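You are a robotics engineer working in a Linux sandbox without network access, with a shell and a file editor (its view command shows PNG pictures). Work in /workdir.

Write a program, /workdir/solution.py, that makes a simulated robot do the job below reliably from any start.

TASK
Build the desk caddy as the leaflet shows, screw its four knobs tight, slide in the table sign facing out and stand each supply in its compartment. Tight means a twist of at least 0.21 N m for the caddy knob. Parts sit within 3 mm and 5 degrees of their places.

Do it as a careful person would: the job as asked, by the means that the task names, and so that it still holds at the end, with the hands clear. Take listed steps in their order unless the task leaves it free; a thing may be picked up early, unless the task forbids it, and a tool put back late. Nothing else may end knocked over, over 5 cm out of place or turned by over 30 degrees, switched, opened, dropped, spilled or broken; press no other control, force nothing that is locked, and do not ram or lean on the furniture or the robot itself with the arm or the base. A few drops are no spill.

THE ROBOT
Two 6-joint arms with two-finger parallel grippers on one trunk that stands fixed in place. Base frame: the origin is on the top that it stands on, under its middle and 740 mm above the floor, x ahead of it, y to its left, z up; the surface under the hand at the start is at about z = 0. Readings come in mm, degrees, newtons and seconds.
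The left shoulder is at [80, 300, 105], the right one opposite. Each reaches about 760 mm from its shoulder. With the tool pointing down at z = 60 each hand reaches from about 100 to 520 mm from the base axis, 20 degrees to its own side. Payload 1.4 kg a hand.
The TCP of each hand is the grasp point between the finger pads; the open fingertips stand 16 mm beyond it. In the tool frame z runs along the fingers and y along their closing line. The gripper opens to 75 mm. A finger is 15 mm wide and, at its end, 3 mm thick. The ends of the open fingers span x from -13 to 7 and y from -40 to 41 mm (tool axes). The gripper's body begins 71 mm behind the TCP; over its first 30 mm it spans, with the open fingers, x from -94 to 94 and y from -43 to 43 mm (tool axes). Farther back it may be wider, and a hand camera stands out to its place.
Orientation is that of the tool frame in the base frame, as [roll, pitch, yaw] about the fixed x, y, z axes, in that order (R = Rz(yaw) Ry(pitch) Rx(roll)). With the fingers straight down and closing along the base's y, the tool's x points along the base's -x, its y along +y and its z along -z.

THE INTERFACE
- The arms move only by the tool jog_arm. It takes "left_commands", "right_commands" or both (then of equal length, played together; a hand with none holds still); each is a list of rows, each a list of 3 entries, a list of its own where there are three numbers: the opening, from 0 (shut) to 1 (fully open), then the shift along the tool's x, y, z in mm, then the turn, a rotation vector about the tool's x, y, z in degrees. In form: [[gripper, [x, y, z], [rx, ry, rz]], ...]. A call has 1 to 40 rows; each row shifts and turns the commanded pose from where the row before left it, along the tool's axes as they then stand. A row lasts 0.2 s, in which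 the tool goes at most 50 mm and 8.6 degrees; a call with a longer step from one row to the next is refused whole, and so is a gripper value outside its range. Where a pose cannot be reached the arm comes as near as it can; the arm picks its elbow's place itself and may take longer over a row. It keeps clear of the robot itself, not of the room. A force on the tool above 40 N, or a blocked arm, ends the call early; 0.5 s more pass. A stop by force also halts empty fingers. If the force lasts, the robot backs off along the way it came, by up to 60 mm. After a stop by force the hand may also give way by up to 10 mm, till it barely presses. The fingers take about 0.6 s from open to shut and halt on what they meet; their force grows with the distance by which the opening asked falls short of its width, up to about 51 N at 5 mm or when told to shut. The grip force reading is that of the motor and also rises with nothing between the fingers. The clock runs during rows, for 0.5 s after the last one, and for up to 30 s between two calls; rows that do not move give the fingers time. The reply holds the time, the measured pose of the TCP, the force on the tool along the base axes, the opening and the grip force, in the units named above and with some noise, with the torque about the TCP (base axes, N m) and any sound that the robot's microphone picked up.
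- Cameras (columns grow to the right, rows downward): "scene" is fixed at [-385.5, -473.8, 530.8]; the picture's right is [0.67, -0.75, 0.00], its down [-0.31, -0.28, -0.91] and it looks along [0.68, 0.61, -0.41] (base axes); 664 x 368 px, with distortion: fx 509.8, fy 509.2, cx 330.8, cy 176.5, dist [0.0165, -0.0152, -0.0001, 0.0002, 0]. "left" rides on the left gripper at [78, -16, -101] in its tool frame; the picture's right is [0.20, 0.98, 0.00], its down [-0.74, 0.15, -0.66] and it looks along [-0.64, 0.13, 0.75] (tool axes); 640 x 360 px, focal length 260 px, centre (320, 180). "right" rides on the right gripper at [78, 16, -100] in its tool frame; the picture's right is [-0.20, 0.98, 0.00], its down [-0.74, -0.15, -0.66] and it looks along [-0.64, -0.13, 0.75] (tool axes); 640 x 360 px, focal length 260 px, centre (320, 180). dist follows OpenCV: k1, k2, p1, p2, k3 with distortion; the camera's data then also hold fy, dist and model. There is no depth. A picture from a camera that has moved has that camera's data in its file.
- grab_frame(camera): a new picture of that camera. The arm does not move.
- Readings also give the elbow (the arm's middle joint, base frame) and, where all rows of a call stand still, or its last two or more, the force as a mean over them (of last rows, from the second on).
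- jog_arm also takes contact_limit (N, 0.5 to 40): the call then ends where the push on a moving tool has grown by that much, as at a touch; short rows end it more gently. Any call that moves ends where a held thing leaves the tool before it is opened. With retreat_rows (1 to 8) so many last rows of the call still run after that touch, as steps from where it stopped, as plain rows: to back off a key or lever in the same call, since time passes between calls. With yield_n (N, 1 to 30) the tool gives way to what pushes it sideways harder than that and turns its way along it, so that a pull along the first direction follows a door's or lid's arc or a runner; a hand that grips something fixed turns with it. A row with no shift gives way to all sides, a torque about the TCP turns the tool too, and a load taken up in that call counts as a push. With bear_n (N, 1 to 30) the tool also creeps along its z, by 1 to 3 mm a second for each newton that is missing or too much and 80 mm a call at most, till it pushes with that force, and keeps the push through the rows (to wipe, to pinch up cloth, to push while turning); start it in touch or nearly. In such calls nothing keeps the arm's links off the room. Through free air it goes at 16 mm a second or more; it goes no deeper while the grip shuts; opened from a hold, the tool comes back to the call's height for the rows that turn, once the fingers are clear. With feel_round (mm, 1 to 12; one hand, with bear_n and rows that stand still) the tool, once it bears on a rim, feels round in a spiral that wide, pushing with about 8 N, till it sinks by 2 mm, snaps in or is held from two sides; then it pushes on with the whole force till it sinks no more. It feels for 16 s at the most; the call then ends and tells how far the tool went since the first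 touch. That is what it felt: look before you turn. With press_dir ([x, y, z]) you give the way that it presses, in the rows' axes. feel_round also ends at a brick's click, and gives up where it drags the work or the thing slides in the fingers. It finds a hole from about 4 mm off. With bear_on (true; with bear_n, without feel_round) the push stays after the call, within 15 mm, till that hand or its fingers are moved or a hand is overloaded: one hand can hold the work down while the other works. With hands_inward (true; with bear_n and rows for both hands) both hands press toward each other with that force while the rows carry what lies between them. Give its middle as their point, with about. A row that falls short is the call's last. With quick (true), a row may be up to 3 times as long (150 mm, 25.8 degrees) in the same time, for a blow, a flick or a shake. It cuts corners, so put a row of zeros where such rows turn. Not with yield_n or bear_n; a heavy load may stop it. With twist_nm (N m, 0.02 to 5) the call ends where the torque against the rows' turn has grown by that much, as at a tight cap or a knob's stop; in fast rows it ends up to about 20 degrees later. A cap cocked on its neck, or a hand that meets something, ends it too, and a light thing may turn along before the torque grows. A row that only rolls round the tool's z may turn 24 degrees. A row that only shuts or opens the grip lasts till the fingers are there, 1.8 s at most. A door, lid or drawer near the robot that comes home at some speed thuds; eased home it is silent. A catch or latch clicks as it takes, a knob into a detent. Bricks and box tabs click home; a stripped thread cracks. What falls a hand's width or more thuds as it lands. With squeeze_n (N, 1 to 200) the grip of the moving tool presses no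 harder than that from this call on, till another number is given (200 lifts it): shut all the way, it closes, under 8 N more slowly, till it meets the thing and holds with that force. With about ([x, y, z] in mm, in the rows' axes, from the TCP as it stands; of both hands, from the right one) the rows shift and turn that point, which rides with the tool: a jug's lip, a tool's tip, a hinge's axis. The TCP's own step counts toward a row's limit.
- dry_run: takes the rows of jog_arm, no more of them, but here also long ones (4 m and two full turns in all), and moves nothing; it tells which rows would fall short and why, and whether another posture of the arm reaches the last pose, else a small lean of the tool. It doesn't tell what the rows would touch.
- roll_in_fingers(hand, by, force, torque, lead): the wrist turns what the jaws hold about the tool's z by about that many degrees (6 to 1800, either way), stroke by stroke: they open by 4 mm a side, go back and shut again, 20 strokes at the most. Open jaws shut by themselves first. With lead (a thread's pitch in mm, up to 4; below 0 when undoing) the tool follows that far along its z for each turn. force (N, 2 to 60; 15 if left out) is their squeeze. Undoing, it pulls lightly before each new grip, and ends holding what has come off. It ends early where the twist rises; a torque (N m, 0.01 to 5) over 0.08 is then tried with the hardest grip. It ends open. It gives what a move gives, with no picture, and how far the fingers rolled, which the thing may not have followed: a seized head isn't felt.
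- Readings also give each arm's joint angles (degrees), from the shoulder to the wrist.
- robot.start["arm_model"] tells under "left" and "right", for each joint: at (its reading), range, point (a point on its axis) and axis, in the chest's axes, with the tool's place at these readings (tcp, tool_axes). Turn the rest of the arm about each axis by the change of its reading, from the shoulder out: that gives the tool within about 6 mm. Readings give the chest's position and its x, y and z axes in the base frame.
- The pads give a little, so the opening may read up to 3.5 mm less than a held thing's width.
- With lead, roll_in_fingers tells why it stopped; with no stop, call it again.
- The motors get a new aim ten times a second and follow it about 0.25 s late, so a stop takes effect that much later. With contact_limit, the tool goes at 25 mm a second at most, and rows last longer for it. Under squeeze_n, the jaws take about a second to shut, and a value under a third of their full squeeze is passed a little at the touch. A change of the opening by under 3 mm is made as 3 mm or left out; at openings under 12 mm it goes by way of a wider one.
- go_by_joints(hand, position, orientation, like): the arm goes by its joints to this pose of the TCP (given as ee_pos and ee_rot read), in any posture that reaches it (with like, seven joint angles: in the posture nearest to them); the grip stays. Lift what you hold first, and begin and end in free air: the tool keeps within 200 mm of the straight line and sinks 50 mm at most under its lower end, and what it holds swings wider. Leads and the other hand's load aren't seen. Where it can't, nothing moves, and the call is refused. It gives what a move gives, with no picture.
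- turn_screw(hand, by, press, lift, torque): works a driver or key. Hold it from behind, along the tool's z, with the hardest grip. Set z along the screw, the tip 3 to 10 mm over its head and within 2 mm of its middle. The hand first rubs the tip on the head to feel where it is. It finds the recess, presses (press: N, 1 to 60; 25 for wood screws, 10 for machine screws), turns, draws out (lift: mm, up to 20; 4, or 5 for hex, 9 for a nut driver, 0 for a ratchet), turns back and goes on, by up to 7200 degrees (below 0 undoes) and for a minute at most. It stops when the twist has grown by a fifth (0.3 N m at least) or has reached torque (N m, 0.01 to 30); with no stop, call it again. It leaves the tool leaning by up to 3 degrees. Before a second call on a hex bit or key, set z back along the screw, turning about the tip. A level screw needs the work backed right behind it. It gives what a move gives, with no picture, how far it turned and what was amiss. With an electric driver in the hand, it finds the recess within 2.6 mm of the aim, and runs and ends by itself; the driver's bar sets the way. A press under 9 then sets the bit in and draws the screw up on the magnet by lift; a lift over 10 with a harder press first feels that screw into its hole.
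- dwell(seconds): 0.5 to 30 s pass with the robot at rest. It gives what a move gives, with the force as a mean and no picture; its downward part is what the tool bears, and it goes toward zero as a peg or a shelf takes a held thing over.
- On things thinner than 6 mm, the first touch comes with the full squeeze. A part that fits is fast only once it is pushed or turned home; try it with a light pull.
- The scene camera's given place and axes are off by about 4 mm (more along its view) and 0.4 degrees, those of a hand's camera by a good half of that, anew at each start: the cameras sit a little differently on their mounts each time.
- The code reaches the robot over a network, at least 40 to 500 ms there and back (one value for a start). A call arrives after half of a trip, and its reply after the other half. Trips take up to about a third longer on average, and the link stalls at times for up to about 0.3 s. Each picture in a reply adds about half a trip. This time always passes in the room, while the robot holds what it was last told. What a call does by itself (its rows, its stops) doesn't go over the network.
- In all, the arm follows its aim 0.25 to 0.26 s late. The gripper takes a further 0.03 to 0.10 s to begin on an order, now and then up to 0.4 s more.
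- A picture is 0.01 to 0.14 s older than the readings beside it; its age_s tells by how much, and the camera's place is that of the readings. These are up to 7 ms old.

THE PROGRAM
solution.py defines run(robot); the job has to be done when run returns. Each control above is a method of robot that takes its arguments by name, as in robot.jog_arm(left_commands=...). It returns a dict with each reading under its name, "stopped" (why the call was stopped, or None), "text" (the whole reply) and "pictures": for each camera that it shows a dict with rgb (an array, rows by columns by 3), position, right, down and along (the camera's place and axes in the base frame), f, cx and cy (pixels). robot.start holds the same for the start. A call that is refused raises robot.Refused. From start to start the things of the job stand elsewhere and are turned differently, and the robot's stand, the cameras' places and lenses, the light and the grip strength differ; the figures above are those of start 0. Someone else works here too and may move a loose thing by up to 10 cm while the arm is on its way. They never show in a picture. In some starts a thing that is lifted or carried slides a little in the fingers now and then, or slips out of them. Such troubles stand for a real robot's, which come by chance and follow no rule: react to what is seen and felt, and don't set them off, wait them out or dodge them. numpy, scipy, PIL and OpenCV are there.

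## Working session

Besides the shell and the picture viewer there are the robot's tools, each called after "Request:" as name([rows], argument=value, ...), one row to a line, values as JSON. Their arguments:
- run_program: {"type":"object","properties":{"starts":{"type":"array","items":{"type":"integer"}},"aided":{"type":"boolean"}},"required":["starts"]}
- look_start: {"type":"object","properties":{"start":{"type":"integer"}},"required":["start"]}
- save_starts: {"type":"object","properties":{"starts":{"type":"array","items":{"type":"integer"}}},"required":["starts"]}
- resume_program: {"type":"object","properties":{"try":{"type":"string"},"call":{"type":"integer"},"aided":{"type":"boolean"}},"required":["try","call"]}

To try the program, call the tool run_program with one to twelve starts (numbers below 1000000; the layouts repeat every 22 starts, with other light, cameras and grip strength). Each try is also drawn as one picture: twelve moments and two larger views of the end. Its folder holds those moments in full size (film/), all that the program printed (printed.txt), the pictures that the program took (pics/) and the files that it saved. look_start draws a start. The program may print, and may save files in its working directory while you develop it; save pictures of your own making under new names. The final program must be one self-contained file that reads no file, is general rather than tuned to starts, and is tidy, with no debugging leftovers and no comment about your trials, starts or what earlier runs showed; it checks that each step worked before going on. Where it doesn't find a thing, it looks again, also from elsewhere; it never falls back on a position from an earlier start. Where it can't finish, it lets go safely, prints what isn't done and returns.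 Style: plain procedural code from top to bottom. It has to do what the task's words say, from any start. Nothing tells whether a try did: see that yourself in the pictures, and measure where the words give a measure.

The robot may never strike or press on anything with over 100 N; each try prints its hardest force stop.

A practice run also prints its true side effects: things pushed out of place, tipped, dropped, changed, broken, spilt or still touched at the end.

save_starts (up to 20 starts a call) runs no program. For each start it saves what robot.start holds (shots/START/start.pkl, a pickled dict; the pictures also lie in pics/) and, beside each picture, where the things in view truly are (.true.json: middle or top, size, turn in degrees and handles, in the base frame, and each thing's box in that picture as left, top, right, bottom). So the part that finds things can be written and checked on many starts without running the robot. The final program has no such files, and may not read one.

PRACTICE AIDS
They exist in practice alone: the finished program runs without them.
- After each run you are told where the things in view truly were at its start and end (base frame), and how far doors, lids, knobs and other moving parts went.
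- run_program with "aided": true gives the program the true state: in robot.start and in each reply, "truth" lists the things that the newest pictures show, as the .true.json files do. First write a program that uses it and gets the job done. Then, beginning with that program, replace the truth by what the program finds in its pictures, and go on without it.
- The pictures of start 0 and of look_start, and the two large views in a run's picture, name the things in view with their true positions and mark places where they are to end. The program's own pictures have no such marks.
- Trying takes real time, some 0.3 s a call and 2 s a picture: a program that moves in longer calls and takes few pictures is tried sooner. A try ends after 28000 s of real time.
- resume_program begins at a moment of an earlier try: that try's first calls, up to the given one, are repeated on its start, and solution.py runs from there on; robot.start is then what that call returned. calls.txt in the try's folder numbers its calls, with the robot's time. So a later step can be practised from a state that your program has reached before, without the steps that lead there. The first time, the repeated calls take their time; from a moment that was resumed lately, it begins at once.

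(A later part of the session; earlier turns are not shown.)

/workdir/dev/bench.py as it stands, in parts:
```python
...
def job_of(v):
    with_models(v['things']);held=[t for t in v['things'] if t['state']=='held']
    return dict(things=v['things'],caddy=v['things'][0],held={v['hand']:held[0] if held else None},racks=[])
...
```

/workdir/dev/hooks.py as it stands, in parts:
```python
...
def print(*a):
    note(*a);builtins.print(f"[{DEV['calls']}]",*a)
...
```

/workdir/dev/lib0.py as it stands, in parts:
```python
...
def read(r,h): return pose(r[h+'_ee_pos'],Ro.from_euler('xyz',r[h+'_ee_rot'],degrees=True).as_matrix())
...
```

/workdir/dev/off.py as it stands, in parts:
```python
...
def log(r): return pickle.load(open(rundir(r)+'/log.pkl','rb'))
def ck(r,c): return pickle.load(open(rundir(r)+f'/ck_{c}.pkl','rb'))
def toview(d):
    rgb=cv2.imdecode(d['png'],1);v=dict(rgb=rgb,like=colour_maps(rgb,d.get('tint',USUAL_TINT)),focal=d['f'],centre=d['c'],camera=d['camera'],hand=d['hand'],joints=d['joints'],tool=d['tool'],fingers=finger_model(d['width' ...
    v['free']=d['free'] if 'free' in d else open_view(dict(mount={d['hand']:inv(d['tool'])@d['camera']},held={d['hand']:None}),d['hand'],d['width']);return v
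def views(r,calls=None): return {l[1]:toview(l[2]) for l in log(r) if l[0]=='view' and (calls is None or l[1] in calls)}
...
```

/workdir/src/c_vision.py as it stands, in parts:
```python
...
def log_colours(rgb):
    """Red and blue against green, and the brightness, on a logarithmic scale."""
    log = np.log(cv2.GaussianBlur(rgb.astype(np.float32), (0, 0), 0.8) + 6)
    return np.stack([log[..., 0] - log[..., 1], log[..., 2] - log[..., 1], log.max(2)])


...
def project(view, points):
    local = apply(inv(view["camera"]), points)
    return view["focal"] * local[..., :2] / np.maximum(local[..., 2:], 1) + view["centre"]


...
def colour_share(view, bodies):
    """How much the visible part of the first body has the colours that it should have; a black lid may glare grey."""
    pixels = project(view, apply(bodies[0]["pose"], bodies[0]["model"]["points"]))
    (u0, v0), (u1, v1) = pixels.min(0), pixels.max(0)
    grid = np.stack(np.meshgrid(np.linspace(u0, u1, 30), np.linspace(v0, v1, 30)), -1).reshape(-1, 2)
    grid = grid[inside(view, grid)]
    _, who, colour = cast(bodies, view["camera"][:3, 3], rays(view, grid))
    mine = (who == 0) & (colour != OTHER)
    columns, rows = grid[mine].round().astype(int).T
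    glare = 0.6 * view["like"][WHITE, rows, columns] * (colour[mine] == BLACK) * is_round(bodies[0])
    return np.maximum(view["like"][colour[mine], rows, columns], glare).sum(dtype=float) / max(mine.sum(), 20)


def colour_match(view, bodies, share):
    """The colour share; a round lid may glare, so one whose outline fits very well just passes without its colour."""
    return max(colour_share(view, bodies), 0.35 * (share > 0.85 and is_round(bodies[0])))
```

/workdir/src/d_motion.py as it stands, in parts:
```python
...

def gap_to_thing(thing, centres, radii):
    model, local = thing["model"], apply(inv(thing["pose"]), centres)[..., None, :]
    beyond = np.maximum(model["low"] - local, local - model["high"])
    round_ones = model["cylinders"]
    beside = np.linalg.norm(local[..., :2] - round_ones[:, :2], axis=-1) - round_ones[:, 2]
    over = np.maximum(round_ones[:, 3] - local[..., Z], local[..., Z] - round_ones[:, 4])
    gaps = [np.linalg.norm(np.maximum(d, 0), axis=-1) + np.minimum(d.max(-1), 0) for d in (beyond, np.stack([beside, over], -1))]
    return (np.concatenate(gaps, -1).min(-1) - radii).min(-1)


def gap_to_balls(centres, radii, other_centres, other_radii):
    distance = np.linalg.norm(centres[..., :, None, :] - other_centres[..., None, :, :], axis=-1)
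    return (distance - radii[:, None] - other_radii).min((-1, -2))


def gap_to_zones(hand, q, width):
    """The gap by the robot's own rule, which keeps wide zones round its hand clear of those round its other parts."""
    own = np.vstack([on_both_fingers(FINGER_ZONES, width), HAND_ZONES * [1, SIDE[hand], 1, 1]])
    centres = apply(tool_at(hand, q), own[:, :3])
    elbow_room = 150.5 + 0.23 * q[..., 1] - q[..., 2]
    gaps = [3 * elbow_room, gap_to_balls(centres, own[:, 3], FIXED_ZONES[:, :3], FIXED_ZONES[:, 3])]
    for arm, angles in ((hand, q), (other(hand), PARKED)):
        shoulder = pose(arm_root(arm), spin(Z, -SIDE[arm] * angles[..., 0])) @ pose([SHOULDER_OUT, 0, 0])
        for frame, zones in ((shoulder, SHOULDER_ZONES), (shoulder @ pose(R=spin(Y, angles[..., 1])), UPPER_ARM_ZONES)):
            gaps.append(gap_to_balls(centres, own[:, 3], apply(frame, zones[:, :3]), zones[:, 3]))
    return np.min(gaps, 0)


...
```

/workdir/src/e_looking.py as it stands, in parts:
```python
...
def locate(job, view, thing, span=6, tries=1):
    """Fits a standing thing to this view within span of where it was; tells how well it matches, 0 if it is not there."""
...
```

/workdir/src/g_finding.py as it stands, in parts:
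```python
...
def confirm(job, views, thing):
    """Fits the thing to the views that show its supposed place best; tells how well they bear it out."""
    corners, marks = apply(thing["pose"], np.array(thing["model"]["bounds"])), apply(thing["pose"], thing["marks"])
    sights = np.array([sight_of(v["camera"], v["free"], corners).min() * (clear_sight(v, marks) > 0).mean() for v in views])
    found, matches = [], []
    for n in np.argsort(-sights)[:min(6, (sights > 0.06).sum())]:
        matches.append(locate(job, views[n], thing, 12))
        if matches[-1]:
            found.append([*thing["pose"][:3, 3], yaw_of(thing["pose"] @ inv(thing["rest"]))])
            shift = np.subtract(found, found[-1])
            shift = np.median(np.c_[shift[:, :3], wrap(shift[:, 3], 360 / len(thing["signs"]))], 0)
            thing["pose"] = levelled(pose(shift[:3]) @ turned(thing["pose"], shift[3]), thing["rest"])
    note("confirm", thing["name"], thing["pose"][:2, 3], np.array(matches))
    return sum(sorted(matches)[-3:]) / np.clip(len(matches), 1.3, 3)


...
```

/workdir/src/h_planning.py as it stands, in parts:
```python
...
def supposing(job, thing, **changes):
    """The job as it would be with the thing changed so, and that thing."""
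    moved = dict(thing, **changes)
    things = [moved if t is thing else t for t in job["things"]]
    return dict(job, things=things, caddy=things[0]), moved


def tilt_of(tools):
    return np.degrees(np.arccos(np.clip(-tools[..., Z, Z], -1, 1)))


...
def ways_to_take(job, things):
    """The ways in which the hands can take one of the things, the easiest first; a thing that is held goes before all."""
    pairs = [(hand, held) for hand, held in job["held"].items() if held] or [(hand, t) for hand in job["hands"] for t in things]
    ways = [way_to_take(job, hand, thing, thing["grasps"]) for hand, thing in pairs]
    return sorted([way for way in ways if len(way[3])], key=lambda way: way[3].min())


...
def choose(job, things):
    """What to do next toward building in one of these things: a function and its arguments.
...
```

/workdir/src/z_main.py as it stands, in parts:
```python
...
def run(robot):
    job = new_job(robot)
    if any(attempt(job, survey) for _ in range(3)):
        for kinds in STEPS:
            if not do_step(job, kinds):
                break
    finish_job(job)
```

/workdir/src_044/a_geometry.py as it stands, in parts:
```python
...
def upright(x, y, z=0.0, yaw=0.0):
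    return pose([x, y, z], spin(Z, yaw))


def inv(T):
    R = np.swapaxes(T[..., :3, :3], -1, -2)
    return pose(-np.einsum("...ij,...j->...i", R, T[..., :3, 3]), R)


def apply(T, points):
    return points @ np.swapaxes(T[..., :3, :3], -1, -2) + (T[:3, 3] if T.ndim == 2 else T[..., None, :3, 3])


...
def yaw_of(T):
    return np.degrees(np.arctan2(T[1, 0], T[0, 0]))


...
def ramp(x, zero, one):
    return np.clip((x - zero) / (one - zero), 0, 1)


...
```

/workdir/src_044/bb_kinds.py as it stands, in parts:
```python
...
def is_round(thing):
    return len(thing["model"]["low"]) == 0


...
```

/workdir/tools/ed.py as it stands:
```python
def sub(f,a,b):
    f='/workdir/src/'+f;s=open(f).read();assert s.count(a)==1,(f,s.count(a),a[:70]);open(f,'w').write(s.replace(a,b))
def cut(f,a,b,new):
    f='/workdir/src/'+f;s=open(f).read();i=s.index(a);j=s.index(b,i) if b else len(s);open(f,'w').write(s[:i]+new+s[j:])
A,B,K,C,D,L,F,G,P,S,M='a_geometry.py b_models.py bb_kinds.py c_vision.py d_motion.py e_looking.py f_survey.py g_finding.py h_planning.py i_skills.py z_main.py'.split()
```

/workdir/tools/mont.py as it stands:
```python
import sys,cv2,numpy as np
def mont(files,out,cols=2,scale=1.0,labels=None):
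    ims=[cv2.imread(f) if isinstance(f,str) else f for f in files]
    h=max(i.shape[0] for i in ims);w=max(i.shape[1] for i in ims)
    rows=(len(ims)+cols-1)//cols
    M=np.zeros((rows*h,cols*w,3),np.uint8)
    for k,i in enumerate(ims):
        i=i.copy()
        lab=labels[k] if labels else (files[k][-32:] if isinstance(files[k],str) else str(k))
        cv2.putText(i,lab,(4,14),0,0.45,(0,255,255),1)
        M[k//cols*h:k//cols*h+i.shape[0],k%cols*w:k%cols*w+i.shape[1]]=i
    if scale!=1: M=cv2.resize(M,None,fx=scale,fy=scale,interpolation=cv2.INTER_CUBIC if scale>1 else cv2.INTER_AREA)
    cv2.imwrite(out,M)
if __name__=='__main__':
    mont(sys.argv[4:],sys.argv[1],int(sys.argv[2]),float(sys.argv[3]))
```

View /workdir/v/v2.png

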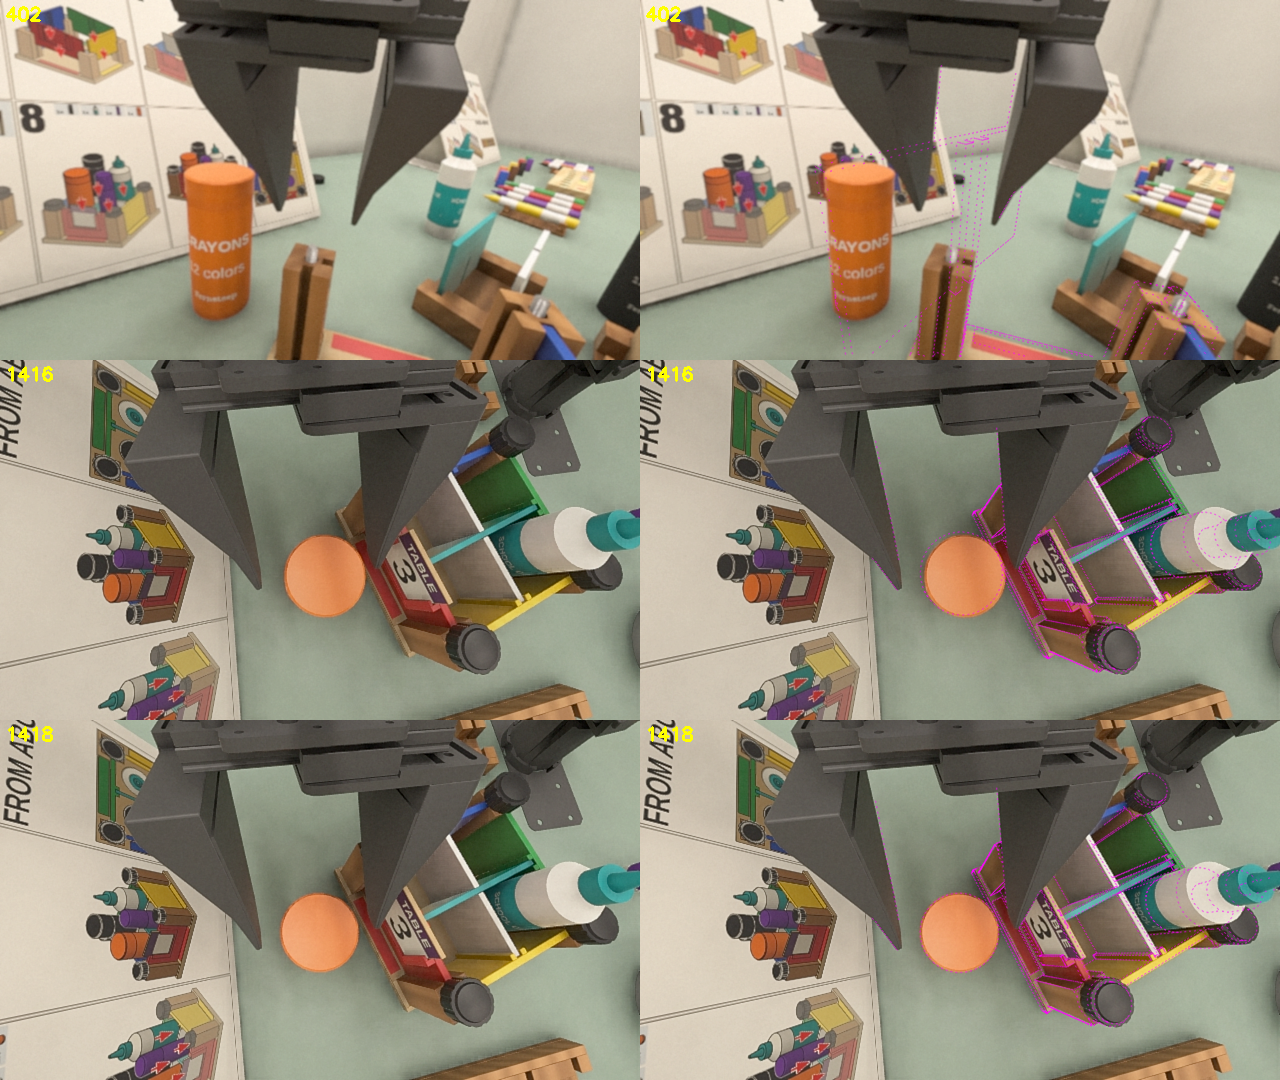

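```bash
cd /workdir && grep -h "locate \(glue stick\|crayon\|pencil\|glue bottle\|knob\)" runs/04[04]_*/notes.txt | awk '{n=$4; i=5; if($5!~/^[0-9]/){n=n" "$5;i=6}; if($i>0.75){c[n]++; if($(i+1)<0.5) l[n]++; if($(i+1)<0.36) m[n]++}} END{for(k in c) print k,c[k],l[k],m[k]}'; grep "locate glue stick" runs/04[04]_*/notes.txt | awk '$6>0.8 && $7<0.6' | cut -c1-120 | head; grep -h "in hand \(glue stick\|crayon\|pencil\|glue bottle\|knob\)" runs/04[04]_*/notes.txt | awk '{n=$5; i=6; if($6!~/^[0-9]/){n=n" "$6;i=7}; c[n]++; if($(i+1)<0.4) l[n]++} END{for(k in c) print k,c[k],l[k]}'
cat > dev/w3.py <<'EOF'
exec(open('/workdir/dev/bench.py').read())
np.set_printoptions(precision=2,suppress=True)
for r in sys.argv[1:]:
    for l in log(r):
        if l[0]!='view': continue
        d=l[2]
        near=[t for t in d['things'][1:] if t['name'] in('crayon tube','glue stick','pencil tube') and (t['state']=='held' or t['state']=='loose' and np.linalg.norm((t['pose']-d['tool'])[:2,3])<25 and d['tool'][2,3]<170)]
        if not near: continue
        v=toview(d);job=job_of(v)
        for t in near:
            top=apply(t['pose'],np.array([[0,0,t['model']['bounds'][1][2]]]));px=project(v,top)[0].round().astype(int)
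            if not(3<px[0]<637 and 3<px[1]<357): continue
            a,b,li=np.median(log_colours(v['rgb'])[:,px[1]-3:px[1]+4,px[0]-3:px[0]+4].reshape(3,-1),1)
            like=v['like'][:,px[1],px[0]].astype(float)
            if like[list(t['colours'])[0]]<0.5: print(r[4:],l[1],t['name'],t['state'],np.array([a,b,li]),{k:round(x,1) for k,x in enumerate(like) if x>0.2})
EOF
python3 dev/w3.py 044_start328 044_start327 044_start311 044_start313 040_start284 040_start281 040_start282 2>&1 | cut -c1-160 | awk 'NR%2==0' | head -50
```

```text
pencil tube 259 51 41
glue stick 127  
knob 501 61 26
glue bottle 135  
crayon tube 195 33 27
pencil tube 83 27
glue stick 46 
knob 223 2
glue bottle 56 
crayon tube 43 9
start328 1416 crayon tube loose [ 0.57 -0.56  5.41] {2: np.float64(0.9), 9: np.float64(0.3)}
start328 1547 crayon tube loose [ 0.61 -0.62  5.35] {2: np.float64(0.6), 9: np.float64(0.5)}
start328 1552 crayon tube loose [ 0.57 -0.53  5.54] {2: np.float64(0.9)}
start328 1561 crayon tube held [ 0.51 -0.5   5.47] {2: np.float64(1.0)}
start328 1566 crayon tube held [ 0.51 -0.49  5.48] {2: np.float64(1.0)}
start328 1600 glue stick loose [0.19 0.16 4.7 ] {}
start327 1488 crayon tube loose [ 0.64 -0.58  5.23] {9: np.float64(0.4)}
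start327 1493 crayon tube loose [ 0.41 -0.21  4.96] {2: np.float64(1.0)}
start327 1500 crayon tube held [ 0.23 -0.09  4.74] {1: np.float64(0.2)}
start327 1505 crayon tube held [ 0.22 -0.1   4.66] {1: np.float64(0.2)}
start327 1537 glue stick loose [0.16 0.3  4.28] {10: np.float64(0.3)}
start327 1614 pencil tube loose [0.01 0.01 4.46] {11: np.float64(0.5)}
start311 1834 crayon tube loose [ 0.57 -0.51  5.28] {2: np.float64(0.5)}
start311 1840 crayon tube held [ 0.35 -0.24  4.92] {2: np.float64(0.7)}
start311 1846 crayon tube held [ 0.25 -0.18  4.87] {1: np.float64(0.3)}
start311 1877 glue stick loose [ 0.03 -0.14  5.02] {8: np.float64(1.0)}
start311 1901 glue stick held [ 0.04 -0.21  3.83] {11: np.float64(1.0)}
start311 1909 glue stick loose [0.07 0.01 4.86] {8: np.float64(0.7)}
start313 1281 crayon tube loose [ 0.58 -0.41  5.08] {2: np.float64(0.5)}
start313 1285 crayon tube loose [ 0.45 -0.24  4.99] {2: np.float64(1.0)}
start313 1292 crayon tube held [ 0.22 -0.11  4.56] {}
start313 1297 crayon tube held [ 0.19 -0.12  4.52] {}
start313 1372 pencil tube loose [ 0.11 -0.1   4.21] {11: np.float64(0.5)}
start284 1693 crayon tube loose [ 0.55 -0.38  4.98] {2: np.float64(0.8)}
start284 1697 crayon tube loose [ 0.36 -0.21  4.9 ] {2: np.float64(0.7)}
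start284 1752 glue stick loose [0.12 0.17 4.51] {11: np.float64(0.3)}
start284 1759 glue stick held [0.06 0.04 4.26] {11: np.float64(1.0)}
start284 1764 glue stick held [0.07 0.04 4.25] {11: np.float64(0.9)}
start284 1810 pencil tube held [ 0.01 -0.    4.55] {11: np.float64(0.5)}
start284 1814 pencil tube held [ 0.01 -0.01  4.54] {11: np.float64(0.4)}
```

```bash
cd /workdir && cat > /tmp/e1.py <<'EOF'
exec(open('/workdir/tools/ed.py').read())
sub(C,'''    pixels = project(view, apply(bodies[0]["pose"], bodies[0]["model"]["points"]))
    (u0, v0), (u1, v1) = pixels.min(0), pixels.max(0)
    grid = np.stack(np.meshgrid(np.linspace(u0, u1, 30)''','''    pixels = np.clip(project(view, apply(bodies[0]["pose"], bodies[0]["model"]["points"])), 0, 2 * view["centre"])
    (u0, v0), (u1, v1) = pixels.min(0), pixels.max(0)
    grid = np.stack(np.meshgrid(np.linspace(u0, u1, 30)''')
sub(C,'''    """The colour share; a round lid may glare, so one whose outline fits very well just passes without its colour."""
    return max(colour_share(view, bodies), 0.35 * (share > 0.85 and is_round(bodies[0])))''','''    """The colour share; any round lid may glare, so one whose outline fits very well passes without its colour."""
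    return max(colour_share(view, bodies), 0.5 * ramp(share, 0.6, 0.85) * is_round(bodies[0]))''')
sub(G,'''locate(job, views[n], thing, 12))''','''locate(job, views[n], thing, 24 if thing["thickness"] > 28 else 12))''')
EOF
python3 /tmp/e1.py; grep -n "def inside" -A5 src/c_vision.py; cat dev/r1.py dev/replay.py | head -80; ls dev
```

```text
45:def inside(view, pixels):
46-    return ((pixels > 3) & (pixels < np.array(view["rgb"].shape[1::-1]) - 4)).all(-1)
47-
48-
49-def nearest_pixels(view, points):
50-    """Rows and columns at which these points appear."""
exec(open('/workdir/dev/replay.py').read())
r,n,u=sys.argv[1],int(sys.argv[2]),int(sys.argv[3])
job=replay(r,n,u,len(sys.argv)>4);pickle.dump(job,open(f'/workdir/v/job_{r}_{u}.pkl','wb'))
F=job['frames']
if 'travel' in F: why_no_way(job,F['travel']['hand'],F['travel']['q'])
# job=replay(run,from_ck or None,until_call): replays the logged replies; stops at the first trouble at or after until_call (or when call until_call+1 is asked with hard=True)
import os
exec(open('/workdir/dev/off.py').read().replace("/workdir/src/","/workdir/"+os.environ.get('SRC','src')+"/"))
class Halt(Exception): pass
class Replay:
    class Refused(Exception): pass
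    def __init__(s,r,n,until,hard):
        L=log(r);s.C={l[1]:l for l in L if l[0]=='call'};s.V={l[1]:l[2] for l in L if l[0]=='view'};s.n=n;s.until=until;s.hard=hard
        st=[l for l in L if l[0]=='start'];p=f"/workdir/shots/{rundir(r).split('start')[-1]}/start.pkl"
        s.start=st[0][1] if st else pickle.load(open(p,'rb')) if os.path.exists(p) else None
    def __getattr__(s,name):
        def g(**k):
            if s.hard and s.n>=s.until: raise Halt()
            s.n+=1;c=s.C[s.n]
            if c[2]!=name: print('DIVERGED at',s.n,name,c[2]);raise Halt()
            r=dict(c[4])
            if name=='grab_frame': v=s.V[s.n];r['pictures']={v['hand']:dict(rgb=cv2.imdecode(v['png'],1),f=v['f'],cx=v['c'][0]+.5,cy=v['c'][1]+.5)}
            return r
        return g
def replay(r,n,until,hard=False,quiet=True):
    global attempt,note
    R=Replay(r,n or 0,until,hard);job=dict(ck(r,n),robot=R) if n else new_job(R);old,oldnote=attempt,note
    if quiet: note=lambda *a:None
    def attempt(job,action,*a):
        def f(job,*a):
            try: action(job,*a)
            except RuntimeError:
                if R.n>=until: raise Halt()
                raise
        return old(job,action if action is recover else f,*a)
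    try:
        if not n: attempt(job,survey)
        for kinds in STEPS:
            t0=job['troubles'];names=[k['name'] for k in kinds]
            if not [t for t in job['things'] if t['name'] in names and t['state']!='built']: continue
            if not(n and R.n==n): job['troubles']=0
            while (left:=[t for t in job['things'] if t['name'] in names and t['state']!='built']): job['troubles']+=not attempt(job,advance,left)
    except Halt as h:
        import traceback;e=h.__context__ or h;fr=[f for f,_ in traceback.walk_tb(e.__traceback__)];print('halt',R.n,e,[f.f_code.co_name for f in fr]);job['frames']={f.f_code.co_name:{k:v for k,v in f.f_locals.items() if k not in('job','views','open_views')} for f in fr if f.f_code.co_name not in('f','g','replay','attempt')}
    attempt,note=old,oldnote;job.pop('robot');return job
def terms(job,hand,q,width):
    (c,r),(l,lr)=arm_balls(job,hand,q,width);G={}
    G['col']=gap_to_balls(c,r,COLUMN_BALLS[:,:3],COLUMN_BALLS[:,3]);G['own']=gap_to_balls(c,r,l[...,:5,:],lr[:5]/2);G['zone']=gap_to_zones(hand,q,width)-2
    G['wrist']=((l[..., -1, :] - arm_root(hand)) * spin(Z, -SIDE[hand] * q[..., 0])[..., X]).sum(-1) - WRIST_OFF_AXIS;G['low']=(c[...,2]-r).min(-1)
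    C,R=np.concatenate([c,l],-2),np.r_[r,lr];G['room']=gap_to_room(job,C,R);G['fix']=gap_to_fixtures(job,C,R);G['things']=gap_to_things(job,C,R)
    G['other']=np.min([gap_to_balls(C,R,a[::2],b[::2]+20*(a[::2,2]>200)) for a,b in arm_balls(job,other(hand),PARKED,75)],0);G['joint']=joint_room(q)
    return G
def why_no_way(job,hand,end):
    start=job['aim'][hand];width,load=max(job["opening"][hand],job["reading"][hand+"_gripper_width"]),job["held"][hand]
    print(hand,start.round(),end.round(),tool_at(hand,start)[:3,3].round(),tool_at(hand,end)[:3,3].round(),'floor',job['floor'],'ends',clearance(job,hand,np.array([start,end]),width,load).round().ravel())
    eg,eh=clearance(job,hand,np.array([start,end]),width,load)
    for height,inward in ((0,0),(40,0),(80,0),(130,0),(80,100),(180,60),(130,200),(40,-70),(130,-70),(220,300)):
        stops=[start,lifted(hand,start,height,inward),lifted(hand,end,height,inward),end] if height else [start,end]
        fine=np.vstack([joint_path(hand,a,b,15,5) for a,b in zip(stops,stops[1:])]);fe=np.linalg.norm(tool_at(hand,fine)[:,None,:3,3]-tool_at(hand,np.array([start,end]))[:,:3,3],axis=2)
        g,h=clearance(job,hand,fine,width,load);need=np.minimum(22,(eg-2+.1*fe).min(1));i=(g-need).argmin();G=terms(job,hand,fine[i:i+1],width)
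        print(height,inward,f'{i}/{len(fine)} gap {g[i]:.0f} need {need[i]:.0f} from {fe[i].round()} low',h[h<(eh-4+.4*fe).min(1)].min(initial=999).round(),{k:int(v[0]) for k,v in G.items() if v[0]<g[i]+5})
bench.py
cal.pkl
dbg.py
drives.pkl
e1.py
e2.py
e3.py
e4.py
e5.py
e6.py
f1.py
fr1.py
fr2.py
g1.py
g2.py
g3.py
g4.py
g5.py
g6.py
g7.py
g8.py
g9.py
hooks.py
job1.pkl
job17.pkl
job3.pkl
job8.pkl
k1.py
lay.py
lib0.py
m1.py
m2.py
m5.py
map.py
models0.py
off.py
p1.py
r1.py
r2.py
r3.py
r4.py
replay.py
s1.py
s2.py
s3.py
sc.pkl
sc1.py
sc10.py
sc2.pkl
sc2.py
sc3.py
sc4.py
sc5.py
sc6.py
sc7.py
sc8.py
sc9.py
scfit.pkl
stub0.py
t1.py
t10.py
t11.py
t12.py
t13.py
t14.py
t15.py
t16.py
t17.py
t18.py
t2.py
t3.py
t4.py
t5.py
t6.py
t7.py
t8.py
t9.py
txt.py
u1.py
u10.py
u11.py
u12.py
u2.py
u3.py
u4.py
u5.py
u6.py
u7.py
u8.py
u9.py
v1.py
v2.py
v3.py
v4.py
v5.py
v6.py
v7.py
v8.py
v9.py
vis0.py
w1.py
w10.py
w2.py
w3.py
w4.py
w5.py
w6.py
w7.py
w8.py
w9.py
x1.py
x10.py
x11.py
x2.py
x3.py
x4.py
x5.py
x6.py
x7.py
x8.py
x9.py
```

```bash
cd /workdir && for d in runs/03[6-9]_* runs/04*; do [ -f $d/notes.txt ] && grep -h "STOPPED\|sound\|thud" $d/notes.txt | grep -v "torque grew" | cut -c1-200 | sed "s|^|${d#runs/} |" | head -4; done; ls runs | wc -l; cat dev/hooks.py | head -60
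```

```text
037_start229 [371 684s] STOPPED jog_arm stopped in row 8 (left hand): the arm was blocked; the commanded pose is now the measured one
037_start229 [411 875s] STOPPED jog_arm stopped in row 29 (left hand): the arm was blocked; the commanded pose is now the measured one
037_start229 [415 879s] STOPPED jog_arm stopped in row 7 (left hand): the arm was blocked; the commanded pose is now the measured one
040_start272 [157 250s] STOPPED jog_arm stopped in row 5 (left hand): the held thing left the tool; the commanded pose is now the measured one
78
# ---- dev hooks
import pickle,time,base64,zlib,traceback
np.set_printoptions(precision=2,suppress=True,linewidth=190)
LOG=[];DEV=dict(calls=0,t0=time.time(),t=0,ck=[])
import builtins
NOTES=open('notes.txt','w')
def note(*a):
    builtins.print(f"[{DEV['calls']} {DEV['t']:.0f}s]",*[round(float(x),2) if isinstance(x,(float,np.floating)) else x for x in a],file=NOTES,flush=True)
def print(*a):
    note(*a);builtins.print(f"[{DEV['calls']}]",*a)
def strip(job): return {k:v for k,v in job.items() if k not in('robot','views')}
def checkpoint(job,name):
    j=strip(job);j['reading']={k:v for k,v in j['reading'].items() if k!='pictures'}
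    pickle.dump(j,open(f"ck_{DEV['calls']}.pkl",'wb'));note('CHECKPOINT',name)
class Spy:
    Refused=None
    def __init__(s,robot): s.r=robot;s.start=robot.start;s.Refused=robot.Refused;LOG.append(('start',robot.start))
    def __getattr__(s,n):
        f=getattr(s.r,n)
        def g(**k):
            DEV['calls']+=1;r=f(**k);DEV['t']=r.get('t',DEV['t'])
            if r.get('truth') is not None: DEV['truth']=r['truth']
            if r.get('stopped'): note('STOPPED',n,r['stopped'][:150])
            LOG.append(('call',DEV['calls'],n,k,{a:b for a,b in r.items() if a!='pictures'}))
            return r
        return g
_look=look
def look(job,hand):
    v=_look(job,hand)
    LOG.append(('view',DEV['calls'],dict(png=cv2.imencode('.png',v['rgb'].astype(np.uint8))[1],f=v['focal'],c=v['centre'],hand=hand,tint=job['tint'][hand],free=v['free'],joints=v['joints'],width=job['reading'][hand+'_gripper_width'],tool=v['tool'],camera=v['camera'],
        things=[{k:(x.copy() if isinstance(x,np.ndarray) else x) for k,x in t.items() if k!='model'} for t in job['things']])))
    return v
_drive=drive
def drive(job,hand,path,rest=1,**o):
    a=job['aim'][hand].copy();q0=motor_joints(job,hand);r=_drive(job,hand,path,rest,**o)
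    LOG.append(('drive',DEV['calls'],hand,a,np.array(path),q0,motor_joints(job,hand),o,r));return r
def truth(name): return [(t['centre'],t.get('yaw'),t.get('tilt')) for t in DEV.get('truth',[]) if name in t['name']]
def finish():
    pickle.dump(LOG,open('log.pkl','wb'));note('real time',time.time()-DEV['t0'])
def restore(robot):
    job=pickle.loads(zlib.decompress(base64.b64decode(STATE)));job['robot']=Spy(robot);job['views']=[];DEV['calls']=STATE_CALL;return job
```

```bash
cd /workdir && cat dev/t11.py | head -50; (timeout 570 python3 dev/t11.py 18,20,1,7,17,5 > /tmp/t11a.txt 2>&1 &); timeout 560 python3 dev/t11.py 19,9,3,8,0,2 > /tmp/t11b.txt 2>&1; sleep 10; cut -c1-250 /tmp/t11a.txt /tmp/t11b.txt | tail -60
```

```text
exec(open('/workdir/dev/off.py').read())
import time
def note(*a): pass
Y0={1:5,2:5,7:55,14:55,20:55,8:105,10:105,12:105,16:155,4:205,5:205,13:205,15:205,17:205,6:305,21:305,0:405,3:405,11:405,19:405,18:655,9:705}
def layout(n):
    job=new_job(Fake(n));tr=[]
    for m in (n,n+22,n+44):
        if glob.glob(f'/workdir/shots/{m}'): tr+=true_things(m)
    for r in glob.glob(f'/workdir/runs/025_start{n}'): tr+=run_truth(f'025_start{n}')
    u=[]
    for t in tr:
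        if not any(t['name']==s['name'] and np.linalg.norm(np.subtract(t['centre'],s['centre']))<10 for s in u): u.append(t)
    dx=-50*(n in(18,20));y0=Y0[n];R={'red':(206,y0),'blue':(248,y0),'yellow':(292,y0),'green':(336,y0),'lower':(255,y0-360),'upper':(295,y0-360),'table':(190,y0-360)}
    for t in job['things']:
        key=t['name'].split()[0].replace('caddy','base');t['rest']=t.get('rests',[np.eye(4)])[0]
        if key in R: t.update(pose=upright(R[key][0]+dx,R[key][1],5,-90),state='loose');job['racks'].append(rack_of(t));continue
        c=[s for s in u if key in s['name'] and (key!='glue' or t['name'] in s['name'])]
        if c: u.remove(c[0]);t.update(pose=upright(*c[0]['centre'][:2],0,c[0]['yaw']),state='loose')
    y=np.arange(-1000,1061,10);job['far edge']=(y,np.where((y>y0-350)&(y<y0+70)|(y<y0-700),430+dx/2,630));job['back wall']=630;job['side edges']=(-900,y0+590)
    job['clutter']=KDTree([(x,y+s) for x in range(25,100,10) for y in range(-100,101,10) for s in(-300,300)]);job['floor']=OVER_CLUTTER
    for t in job['things']:
        if t['state']=='lost':
            S=free_spots(job,t,50);S=S[np.argmin(np.abs(np.linalg.norm((S-job['caddy']['pose'])[:,:2,3],axis=1)-230))];t.update(pose=S,state='loose',made=1)
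    if n in(9,18): job['hands']=['left']
    if n==5: job['far edge']=(y,np.where((y>y0-350)&(y<y0+30)|(y<y0-700),440,630))
    return job
if len(sys.argv)>2: STEPS=[STEPS[int(i)] for i in sys.argv[2].split(",")]
for n in map(int,sys.argv[1].split(',')):
    job=layout(n);t0=time.time();out=[];c=job['caddy']
    for kinds in STEPS:
        names=[k['name'] for k in kinds]
        for it in range(14):
            left=[t for t in job['things'] if t['name'] in names and t['state']!='built']
            if not left: break
            try: action,(hand,thing,grasp,T)=choose(job,left)
            except RuntimeError as e: out.append(f'FAIL({e} {left[0]["pose"][:2,3]})');break
            if action is build:
                s=best_way(job,ways_to_take(job,[thing]))[0];out.append(f'{hand[0].upper()}{thing["name"].split()[0][:3]}{tilt_of(grasp):.0f}:{s:.1f}');thing.update(state='built',seat=T);c['model']=joined([(BASE,np.eye(4))]+[(t['model'],t['seat']) for t in job['things'] if t['state']=='built'])
            elif action is relay: out.append(f'RELAY({hand[0]} {thing["name"]} {thing["pose"][:2,3].round()} t{tilt_of(grasp):.0f} to {T[:2,3].round()})');thing['pose']=T
            else: out.append(f'SLIDE({hand[0]} {offset(c["pose"],T)[[0,1,5]].round()})');c['pose']=T
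    print(n,f'{time.time()-t0:.0f}s',' '.join(out),flush=True)
18 208s Lpos15:1.1 Lpos15:1.6 SLIDE(l [  0.   0. -60.]) Lpos30:1.7 SLIDE(l [ 0. -0. 45.]) RELAY(l post [225. 902.] t50 to [350.  22.]) Lpos15:1.5 Lgre10:0.6 Lyel10:1.2 Lblu0:2.3 SLIDE(l [ 14.  48. -90.]) Lred10:1.7 Llow0:2.0 Lupp10:1.2 Lkno0:0.5 Lkno
20 209s Lpos15:1.0 Rpos15:1.4 Rpos15:1.9 Rpos15:1.9 Rgre10:0.6 Rblu10:0.8 Ryel0:2.2 SLIDE(r [  5.  35. -75.]) Rred10:1.0 Rlow0:1.9 Rupp10:1.2 Rkno0:0.5 Rkno0:0.7 Rkno0:0.8 Lkno0:2.2 SLIDE(r [  0.   0. -30.]) FAIL(no hand can get on with the table sig
19 341s Lpos0:1.2 Lpos15:1.2 Lpos0:1.5 RELAY(l post [133. 357.] t30 to [ 61. 548.]) Lpos0:2.3 Lblu10:0.5 Lgre10:0.9 Lyel0:1.3 SLIDE(l [  0.   0. -30.]) Lred10:2.3 Llow0:1.0 Lupp10:0.8 Lkno0:0.5 Lkno0:0.6 Lkno0:0.9 Lkno0:1.3 SLIDE(l [ 0.  0. 60.]) Lta
```

```bash
cd /workdir && cat /tmp/t11a.txt | sed -n 2p | cut -c150-700; cat > dev/w1.py <<'EOF'
exec(open('/workdir/dev/off.py').read())
import time
np.set_printoptions(precision=2,suppress=True,linewidth=200)
note=print
job=ck('044_start328',1222)
T={t['name']:t for t in job['things']}
s=T['table sign']
t0=time.time()
for w in ways_to_take(job,[s]): print(w[0],len(w[2]),np.sort(w[3]))
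far,c=supposing(job,job['caddy'],pose=upright(260,-80,0,0))
for w in ways_to_take(far,[s]): print('far',w[0],len(w[2]),np.sort(w[3]),tilt_of(w[2][np.argsort(w[3])]))
try: choose(job,[s])
except RuntimeError as e: print(e)
print(time.time()-t0)
EOF
python3 dev/w1.py
```

```text
.5 Rkno0:0.7 Rkno0:0.8 Lkno0:2.2 SLIDE(r [  0.   0. -30.]) FAIL(no hand can get on with the table sign [ 140. -305.]) Rglu15:1.7 Lcra30:2.7 Rglu30:3.9 SLIDE(r [ 0.  0. 15.]) Rpen30:6.9
far right 8 [4.92 5.49 5.59 5.77 5.94 6.08 6.1  6.42] [24.92 43.23 37.96 32.89 43.23 37.96 28.14 32.89]
direct table sign inf
choice slide_caddy right green wall 10.000000000000012 [ 198.96 -139.63] 63.583911376671075
76.86068105697632
```

```bash
cd /workdir && cat > dev/w1.py <<'EOF'
exec(open('/workdir/dev/off.py').read())
import time
np.set_printoptions(precision=2,suppress=True,linewidth=200)
note=print
job=ck('044_start328',1222)
T={t['name']:t for t in job['things']}
s=T['table sign']
print(s['pose'][:3,3],yaw_of(s['pose']),yaw_of(job['caddy']['pose']))
for p in ((140,-305),(138.5,-307.8),(140,-300),(137,-305),(143,-305)):
  s['pose']=upright(*p,5,yaw_of(s['pose']))
  far,c=supposing(job,job['caddy'],pose=upright(260,-80,0,0))
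  for w in ways_to_take(far,[s]): print(p,w[0],len(w[2]),np.sort(w[3]),tilt_of(w[2][np.argsort(w[3])]))
import cProfile,pstats
s['pose']=upright(138.5,-307.8,5,yaw_of(s['pose']))
cProfile.run('choose(job,[s])','/tmp/prof');pstats.Stats('/tmp/prof').sort_stats('cumtime').print_stats(22)
EOF
python3 dev/w1.py | cut -c1-170
```

```text
[ 140.41 -305.23    5.  ] -89.91615420956089 93.58391137667107
(140, -305) right 7 [4.97 5.54 5.65 5.83 6.14 6.15 6.48] [24.92 43.23 37.96 32.89 37.96 28.14 32.89]
(138.5, -307.8) right 2 [6.21 6.63] [32.89 28.14]
(140, -300) right 9 [4.19 4.43 5.36 5.48 5.59 5.77 5.84 5.96 6.13] [30.27 24.92 43.23 37.96 32.89 28.14 43.23 37.96 32.89]
(137, -305) right 1 [6.66] [28.14]
(143, -305) right 16 [4.04 4.1  4.15 4.42 4.83 5.08 5.16 5.32 5.4  5.51 5.62 5.63 5.96 6.   6.19 6.59] [30.27 35.81 41.47 24.92 30.27 43.23 37.96 32.89 24.92 43.23 37.96 
direct table sign inf
choice slide_caddy right green wall 10.000000000000012 [ 233.96 -139.63] 108.58391137667108
Sat Jan  2 04:13:23 2027    /tmp/prof

         6488543 function calls (6488541 primitive calls) in 81.620 seconds

   Ordered by: cumulative time
   List reduced from 294 to 22 due to restriction <22>

   ncalls  tottime  percall  cumtime  percall filename:lineno(function)
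        1    0.000    0.000   81.620   81.620 {built-in method builtins.exec}
        1    0.000    0.000   81.620   81.620 <string>:1(<module>)
        1    0.000    0.000   81.620   81.620 /workdir/src/h_planning.py:263(choose)
        1    0.000    0.000   81.619   81.619 /workdir/src/h_planning.py:254(building_plans)
        1    0.000    0.000   81.113   81.113 /workdir/src/h_planning.py:243(clearing_plans)
     2806    0.188    0.000   69.801    0.025 /workdir/src/h_planning.py:19(strain)
     2353    0.161    0.000   68.779    0.029 /workdir/src/d_motion.py:123(clearance)
      182    0.000    0.000   58.722    0.323 /workdir/src/h_planning.py:245(afterwards)
      182    0.002    0.000   58.721    0.323 /workdir/src/h_planning.py:174(strain_with_relay)
     3396    1.883    0.001   53.011    0.016 /workdir/src/d_motion.py:112(gap_to_things)
      518    0.058    0.000   48.427    0.093 /workdir/src/h_planning.py:52(strain_to_take)
    31213   13.137    0.000   48.042    0.002 /workdir/src/d_motion.py:71(gap_to_thing)
      185    0.002    0.000   46.540    0.252 /workdir/src/h_planning.py:102(ways_to_take)
      368    0.006    0.000   46.536    0.126 /workdir/src/h_planning.py:91(way_to_take)
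   475826   41.722    0.000   41.722    0.000 {method 'reduce' of 'numpy.ufunc' objects}
        1    0.003    0.003   40.544   40.544 /workdir/src/h_planning.py:191(best_relay)
        1    0.003    0.003   40.227   40.227 /workdir/src/h_planning.py:157(best_slide)
      524    0.042    0.000   20.341    0.039 /workdir/src/h_planning.py:137(best_handle)
    24580    8.118    0.000   19.817    0.001 /workdir/src/d_motion.py:81(gap_to_balls)
    64058    0.036    0.000   18.000    0.000 {method 'max' of 'numpy.ndarray' objects}
```

```bash
cd /workdir && cat > /tmp/e1.py <<'EOF'
exec(open('/workdir/tools/ed.py').read())
cut(D,'def gap_to_thing(thing','def gap_to_zones','''def gap_to_thing(thing, centres, radii):
    """For each row of balls, the least gap to the thing."""
    model, local = thing["model"], apply(inv(thing["pose"]), centres.reshape(-1, 3)).T[:, None].copy()
    x, y, radius, bottom, top, _ = model["cylinders"].T[..., None]
    beyond_boxes = np.maximum(model["low"].T[..., None] - local, local - model["high"].T[..., None])
    beyond_cylinders = np.stack([np.hypot(local[X] - x, local[Y] - y) - radius, np.maximum(bottom - local[Z], local[Z] - top)])
    gaps = [np.sqrt(np.square(np.maximum(d, 0)).sum(0)) + np.minimum(d.max(0), 0) for d in (beyond_boxes, beyond_cylinders)]
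    return (np.vstack(gaps).min(0).reshape(centres.shape[:-1]) - radii).min(-1)


def gap_to_balls(centres, radii, other_centres, other_radii):
    distance = np.sqrt(sum(np.square(centres[..., None, :, k] - other_centres[..., :, None, k]) for k in (X, Y, Z)))
    return ((distance - np.reshape(other_radii, (-1, 1))).min(-2) - radii).min(-1)


''')
EOF
python3 /tmp/e1.py; grep -n "gap_to_balls\|gap_to_thing(" src/*.py | cut -c1-170; python3 dev/w1.py | cut -c1-170; sed -n 1,150p src/a_geometry.py | grep -n "def apply" -A6
```

```text
src/d_motion.py:71:def gap_to_thing(thing, centres, radii):
src/d_motion.py:81:def gap_to_balls(centres, radii, other_centres, other_radii):
src/d_motion.py:91:    gaps = [3 * elbow_room, gap_to_balls(centres, own[:, 3], FIXED_ZONES[:, :3], FIXED_ZONES[:, 3])]
src/d_motion.py:95:            gaps.append(gap_to_balls(centres, own[:, 3], apply(frame, zones[:, :3]), zones[:, 3]))
src/d_motion.py:109:    return np.minimum(gap_to_room(job, centres, radii), gap_to_balls(centres, radii, MAST_BALLS[:, :3], MAST_BALLS[:, 3]))
src/d_motion.py:119:            gap[rows] = np.minimum(gap[rows], gap_to_thing(thing, centres[rows][:, columns], radii[columns] + thing["margin"]))
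src/d_motion.py:130:    gaps = [gap_to_balls(centres, radii, COLUMN_BALLS[:, :3], COLUMN_BALLS[:, 3]),
src/d_motion.py:131:            gap_to_balls(centres, radii, links[..., :5, :], 22), gap_to_zones(hand, q, width) + min(2 * job["troubles"] - 2, 6),
src/d_motion.py:136:        gaps.append(gap_to_balls(centres, radii, their_centres[::2], their_radii[::2] + 20 * (their_centres[::2, Z] > 200)))
src/g_finding.py:64:    return np.min([gap_to_room(job, spots, 0)] + [gap_to_thing(t, spots, margin) for t in standing_things(job)], 0) > 0
src/g_finding.py:134:            if not is_lying(t) and gap_to_thing(job["caddy"], raised(t["pose"], 3)[None, :3, 3], t["thickness"] / 2) < -5]
src/h_planning.py:127:                              gap_to_balls(points, radii, COLUMN_BALLS[:, :3], COLUMN_BALLS[:, 3] + 25)])
[ 140.41 -305.23    5.  ] -89.91615420956089 93.58391137667107
(140, -305) right 7 [4.97 5.54 5.65 5.83 6.14 6.15 6.48] [24.92 43.23 37.96 32.89 37.96 28.14 32.89]
(138.5, -307.8) right 2 [6.21 6.63] [32.89 28.14]
(140, -300) right 9 [4.19 4.43 5.36 5.48 5.59 5.77 5.84 5.96 6.13] [30.27 24.92 43.23 37.96 32.89 28.14 43.23 37.96 32.89]
(137, -305) right 1 [6.66] [28.14]
(143, -305) right 16 [4.04 4.1  4.15 4.42 4.83 5.08 5.16 5.32 5.4  5.51 5.62 5.63 5.96 6.   6.19 6.59] [30.27 35.81 41.47 24.92 30.27 43.23 37.96 32.89 24.92 43.23 37.96 
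direct table sign inf
choice slide_caddy right green wall 10.000000000000012 [ 233.96 -139.63] 108.58391137667108
Sat Jan  2 04:14:09 2027    /tmp/prof

         6527216 function calls (6527214 primitive calls) in 29.601 seconds

   Ordered by: cumulative time
   List reduced from 295 to 22 due to restriction <22>

   ncalls  tottime  percall  cumtime  percall filename:lineno(function)
        1    0.000    0.000   29.601   29.601 {built-in method builtins.exec}
        1    0.000    0.000   29.600   29.600 <string>:1(<module>)
        1    0.000    0.000   29.600   29.600 /workdir/src/h_planning.py:263(choose)
        1    0.000    0.000   29.600   29.600 /workdir/src/h_planning.py:254(building_plans)
        1    0.000    0.000   29.291   29.291 /workdir/src/h_planning.py:243(clearing_plans)
     2806    0.151    0.000   23.323    0.008 /workdir/src/h_planning.py:19(strain)
     2353    0.134    0.000   22.389    0.010 /workdir/src/d_motion.py:123(clearance)
      182    0.000    0.000   18.156    0.100 /workdir/src/h_planning.py:245(afterwards)
      182    0.002    0.000   18.156    0.100 /workdir/src/h_planning.py:174(strain_with_relay)
        1    0.003    0.003   16.688   16.688 /workdir/src/h_planning.py:157(best_slide)
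     3396    1.715    0.001   16.402    0.005 /workdir/src/d_motion.py:112(gap_to_things)
      518    0.052    0.000   14.661    0.028 /workdir/src/h_planning.py:52(strain_to_take)
      185    0.002    0.000   13.640    0.074 /workdir/src/h_planning.py:102(ways_to_take)
      368    0.005    0.000   13.636    0.037 /workdir/src/h_planning.py:91(way_to_take)
        1    0.003    0.003   12.461   12.461 /workdir/src/h_planning.py:191(best_relay)
    31213    8.093    0.000   11.633    0.000 /workdir/src/d_motion.py:71(gap_to_thing)
      524    0.039    0.000   10.005    0.019 /workdir/src/h_planning.py:137(best_handle)
   444613    5.513    0.000    5.513    0.000 {method 'reduce' of 'numpy.ufunc' objects}
    24580    1.261    0.000    4.906    0.000 /workdir/src/d_motion.py:81(gap_to_balls)
      137    0.006    0.000    4.859    0.035 /workdir/src/h_planning.py:109(best_way)
      272    0.025    0.000    4.842    0.018 /workdir/src/h_planning.py:69(strain_to_seat)


45:def apply(T, points):
46-    return points @ np.swapaxes(T[..., :3, :3], -1, -2) + (T[:3, 3] if T.ndim == 2 else T[..., None, :3, 3])
47-
48-
49-def raised(T, height):
50-    return pose([0, 0, height]) @ T
51-
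```

```bash
cd /workdir && (timeout 400 python3 dev/t11.py 18,20,1,7,17,5 > /tmp/t11a.txt 2>&1 &); timeout 400 python3 dev/t11.py 9,3,8,0,2,21 > /tmp/t11b.txt 2>&1; sleep 1; cat /tmp/t11a.txt /tmp/t11b.txt | awk '{f=0; for(i=1;i<=NF;i++) if($i~/FAIL/) f++; n=gsub(/SLIDE/,""); m=gsub(/RELAY/,""); print $1,$2,"fails",f,"slides",n,"relays",m}'; grep -o "FAIL([^)]*)" /tmp/t11?.txt
```

```text
18 89s fails 0 slides 6 relays 2
20 87s fails 1 slides 3 relays 0
1 112s fails 0 slides 4 relays 1
7 85s fails 0 slides 4 relays 1
9 110s fails 0 slides 5 relays 1
3 169s fails 0 slides 4 relays 2
8 115s fails 0 slides 7 relays 2
/tmp/t11a.txt:FAIL(no hand can get on with the table sign [ 140. -305.])
```

```bash
cd /workdir && sed -i 's/except RuntimeError as e: out.append(f.FAIL({e} {left\[0\]\["pose"\]\[:2,3\]}).);break/except RuntimeError as e: out.append(f"FAIL({e} {c['"'"'pose'"'"'][:2,3]} {yaw_of(c['"'"'pose'"'"']):.0f})");job["troubles"]+=1;continue/; s/        names=\[k\[.name.\] for k in kinds\]/        names=[k["name"] for k in kinds];job["troubles"]=0/' dev/t11.py && (timeout 500 python3 dev/t11.py 17,5,0 > /tmp/t11a.txt 2>&1 &); timeout 500 python3 dev/t11.py 20,2,21 | cut -c1-900; cat /tmp/t11a.txt | cut -c1-600
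```

```text
20 149s Lpos15:1.0 Rpos15:1.4 Rpos15:1.9 Rpos15:1.9 Rgre10:0.6 Rblu10:0.8 Ryel0:2.2 SLIDE(r [  5.  35. -75.]) Rred10:1.0 Rlow0:1.9 Rupp10:1.2 Rkno0:0.5 Rkno0:0.7 Rkno0:0.8 Lkno0:2.2 SLIDE(r [  0.   0. -30.]) FAIL(no hand can get on with the table sign [ 214. -105.] -96) FAIL(no hand can get on with the table sign [ 214. -105.] -96) SLIDE(r [35.  4. 75.]) Rtab25:10.8 Rglu15:1.8 Rcra30:3.5 SLIDE(r [-13.  33. -75.]) Rglu30:3.9 SLIDE(r [ 0.  0. 15.]) Rpen30:6.9
2 61s Rpos15:0.9 Rpos15:1.2 Rpos15:1.6 SLIDE(r [ 0.  0. 45.]) Rpos30:1.6 Ryel10:0.4 Rred10:1.0 Rgre0:2.5 SLIDE(r [  0.   0. 105.]) Rblu10:0.6 Rlow10:0.6 Rupp10:0.9 Rkno0:0.5 Rkno0:1.1 Rkno0:1.7 RELAY(r knob [ 133. -218.] t30 to [ 65. -87.]) Rkno0:0.9 Rtab15:2.9 Rglu15:1.9 Rcra30:3.8 Rglu30:3.4 Rpen30:3.9
21 136s Lpos15:0.8 Lpos15:1.1 Lpos0:1.2 SLIDE(l [  0.   0. -30.]) Lpos0:2.3 Lyel10:0.5 Lblu10:0.8 Lgre0:1.1 Lred10:2.5 Llow10:1.1 Lupp10:0.7 Lkno0:0.5 Lkno0:0.9 Lkno0:1.9 RELAY(r knob [ 256. -192.] t0 to [135.  56.]) Lkno0:0.9 Ltab15:2.2 Lglu15:1.6 RELAY(r crayon tube [ 337. -207.] t15 to [130.  11.]) Lcra30:2.8 Lglu30:4.2 SLIDE(l [  0.   0. -45.]) Lpen30:4.0
17 88s Lpos15:0.9 Rpos30:1.2 SLIDE(l [ 0.  0. 15.]) Lpos30:3.4 SLIDE(l [ -7. -70. -90.]) Lpos30:3.3 Lyel10:0.4 Lgre20:1.0 Rred30:1.7 Lblu10:2.3 Llow20:0.8 Lupp20:0.9 Lkno0:0.6 Rkno0:1.0 Lkno0:1.5 SLIDE(l [  0.   0. -30.]) Rkno0:1.6 SLIDE(l [-14.  32.  90.]) Ltab15:1.2 Rglu15:1.8 Lcra30:3.1 Rglu30:3.9 SLIDE(l [ 14. -32.  45.]) Rpen30:4.2
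5 51s Lpos15:1.0 Lpos15:1.5 Lpos15:2.6 SLIDE(l [-34.   7.  60.]) Lpos30:3.6 Lblu10:0.5 Lgre10:1.2 Lred10:1.5 Lyel0:1.6 Llow20:0.8 Lupp20:0.9 Lkno0:0.5 Lkno0:0.9 Lkno0:1.3 Rkno0:1.3 Ltab15:1.1 Rglu30:2.4 Rcra30:2.8 Rglu30:4.1 Lpen30:3.4
0 68s Lpos0:1.2 Lpos15:1.2 Lpos15:1.6 Lpos0:2.5 Lyel10:0.4 Lgre0:1.4 Lred10:1.6 Lblu0:1.7 Llow10:0.9 Lupp10:0.8 Lkno0:0.6 Lkno0:0.9 Lkno0:1.5 Lkno0:1.8 SLIDE(l [  0.   0. -60.]) Ltab15:1.2 Lglu15:2.7 Lcra30:4.4 Lglu30:6.4 Lpen30:4.5
```

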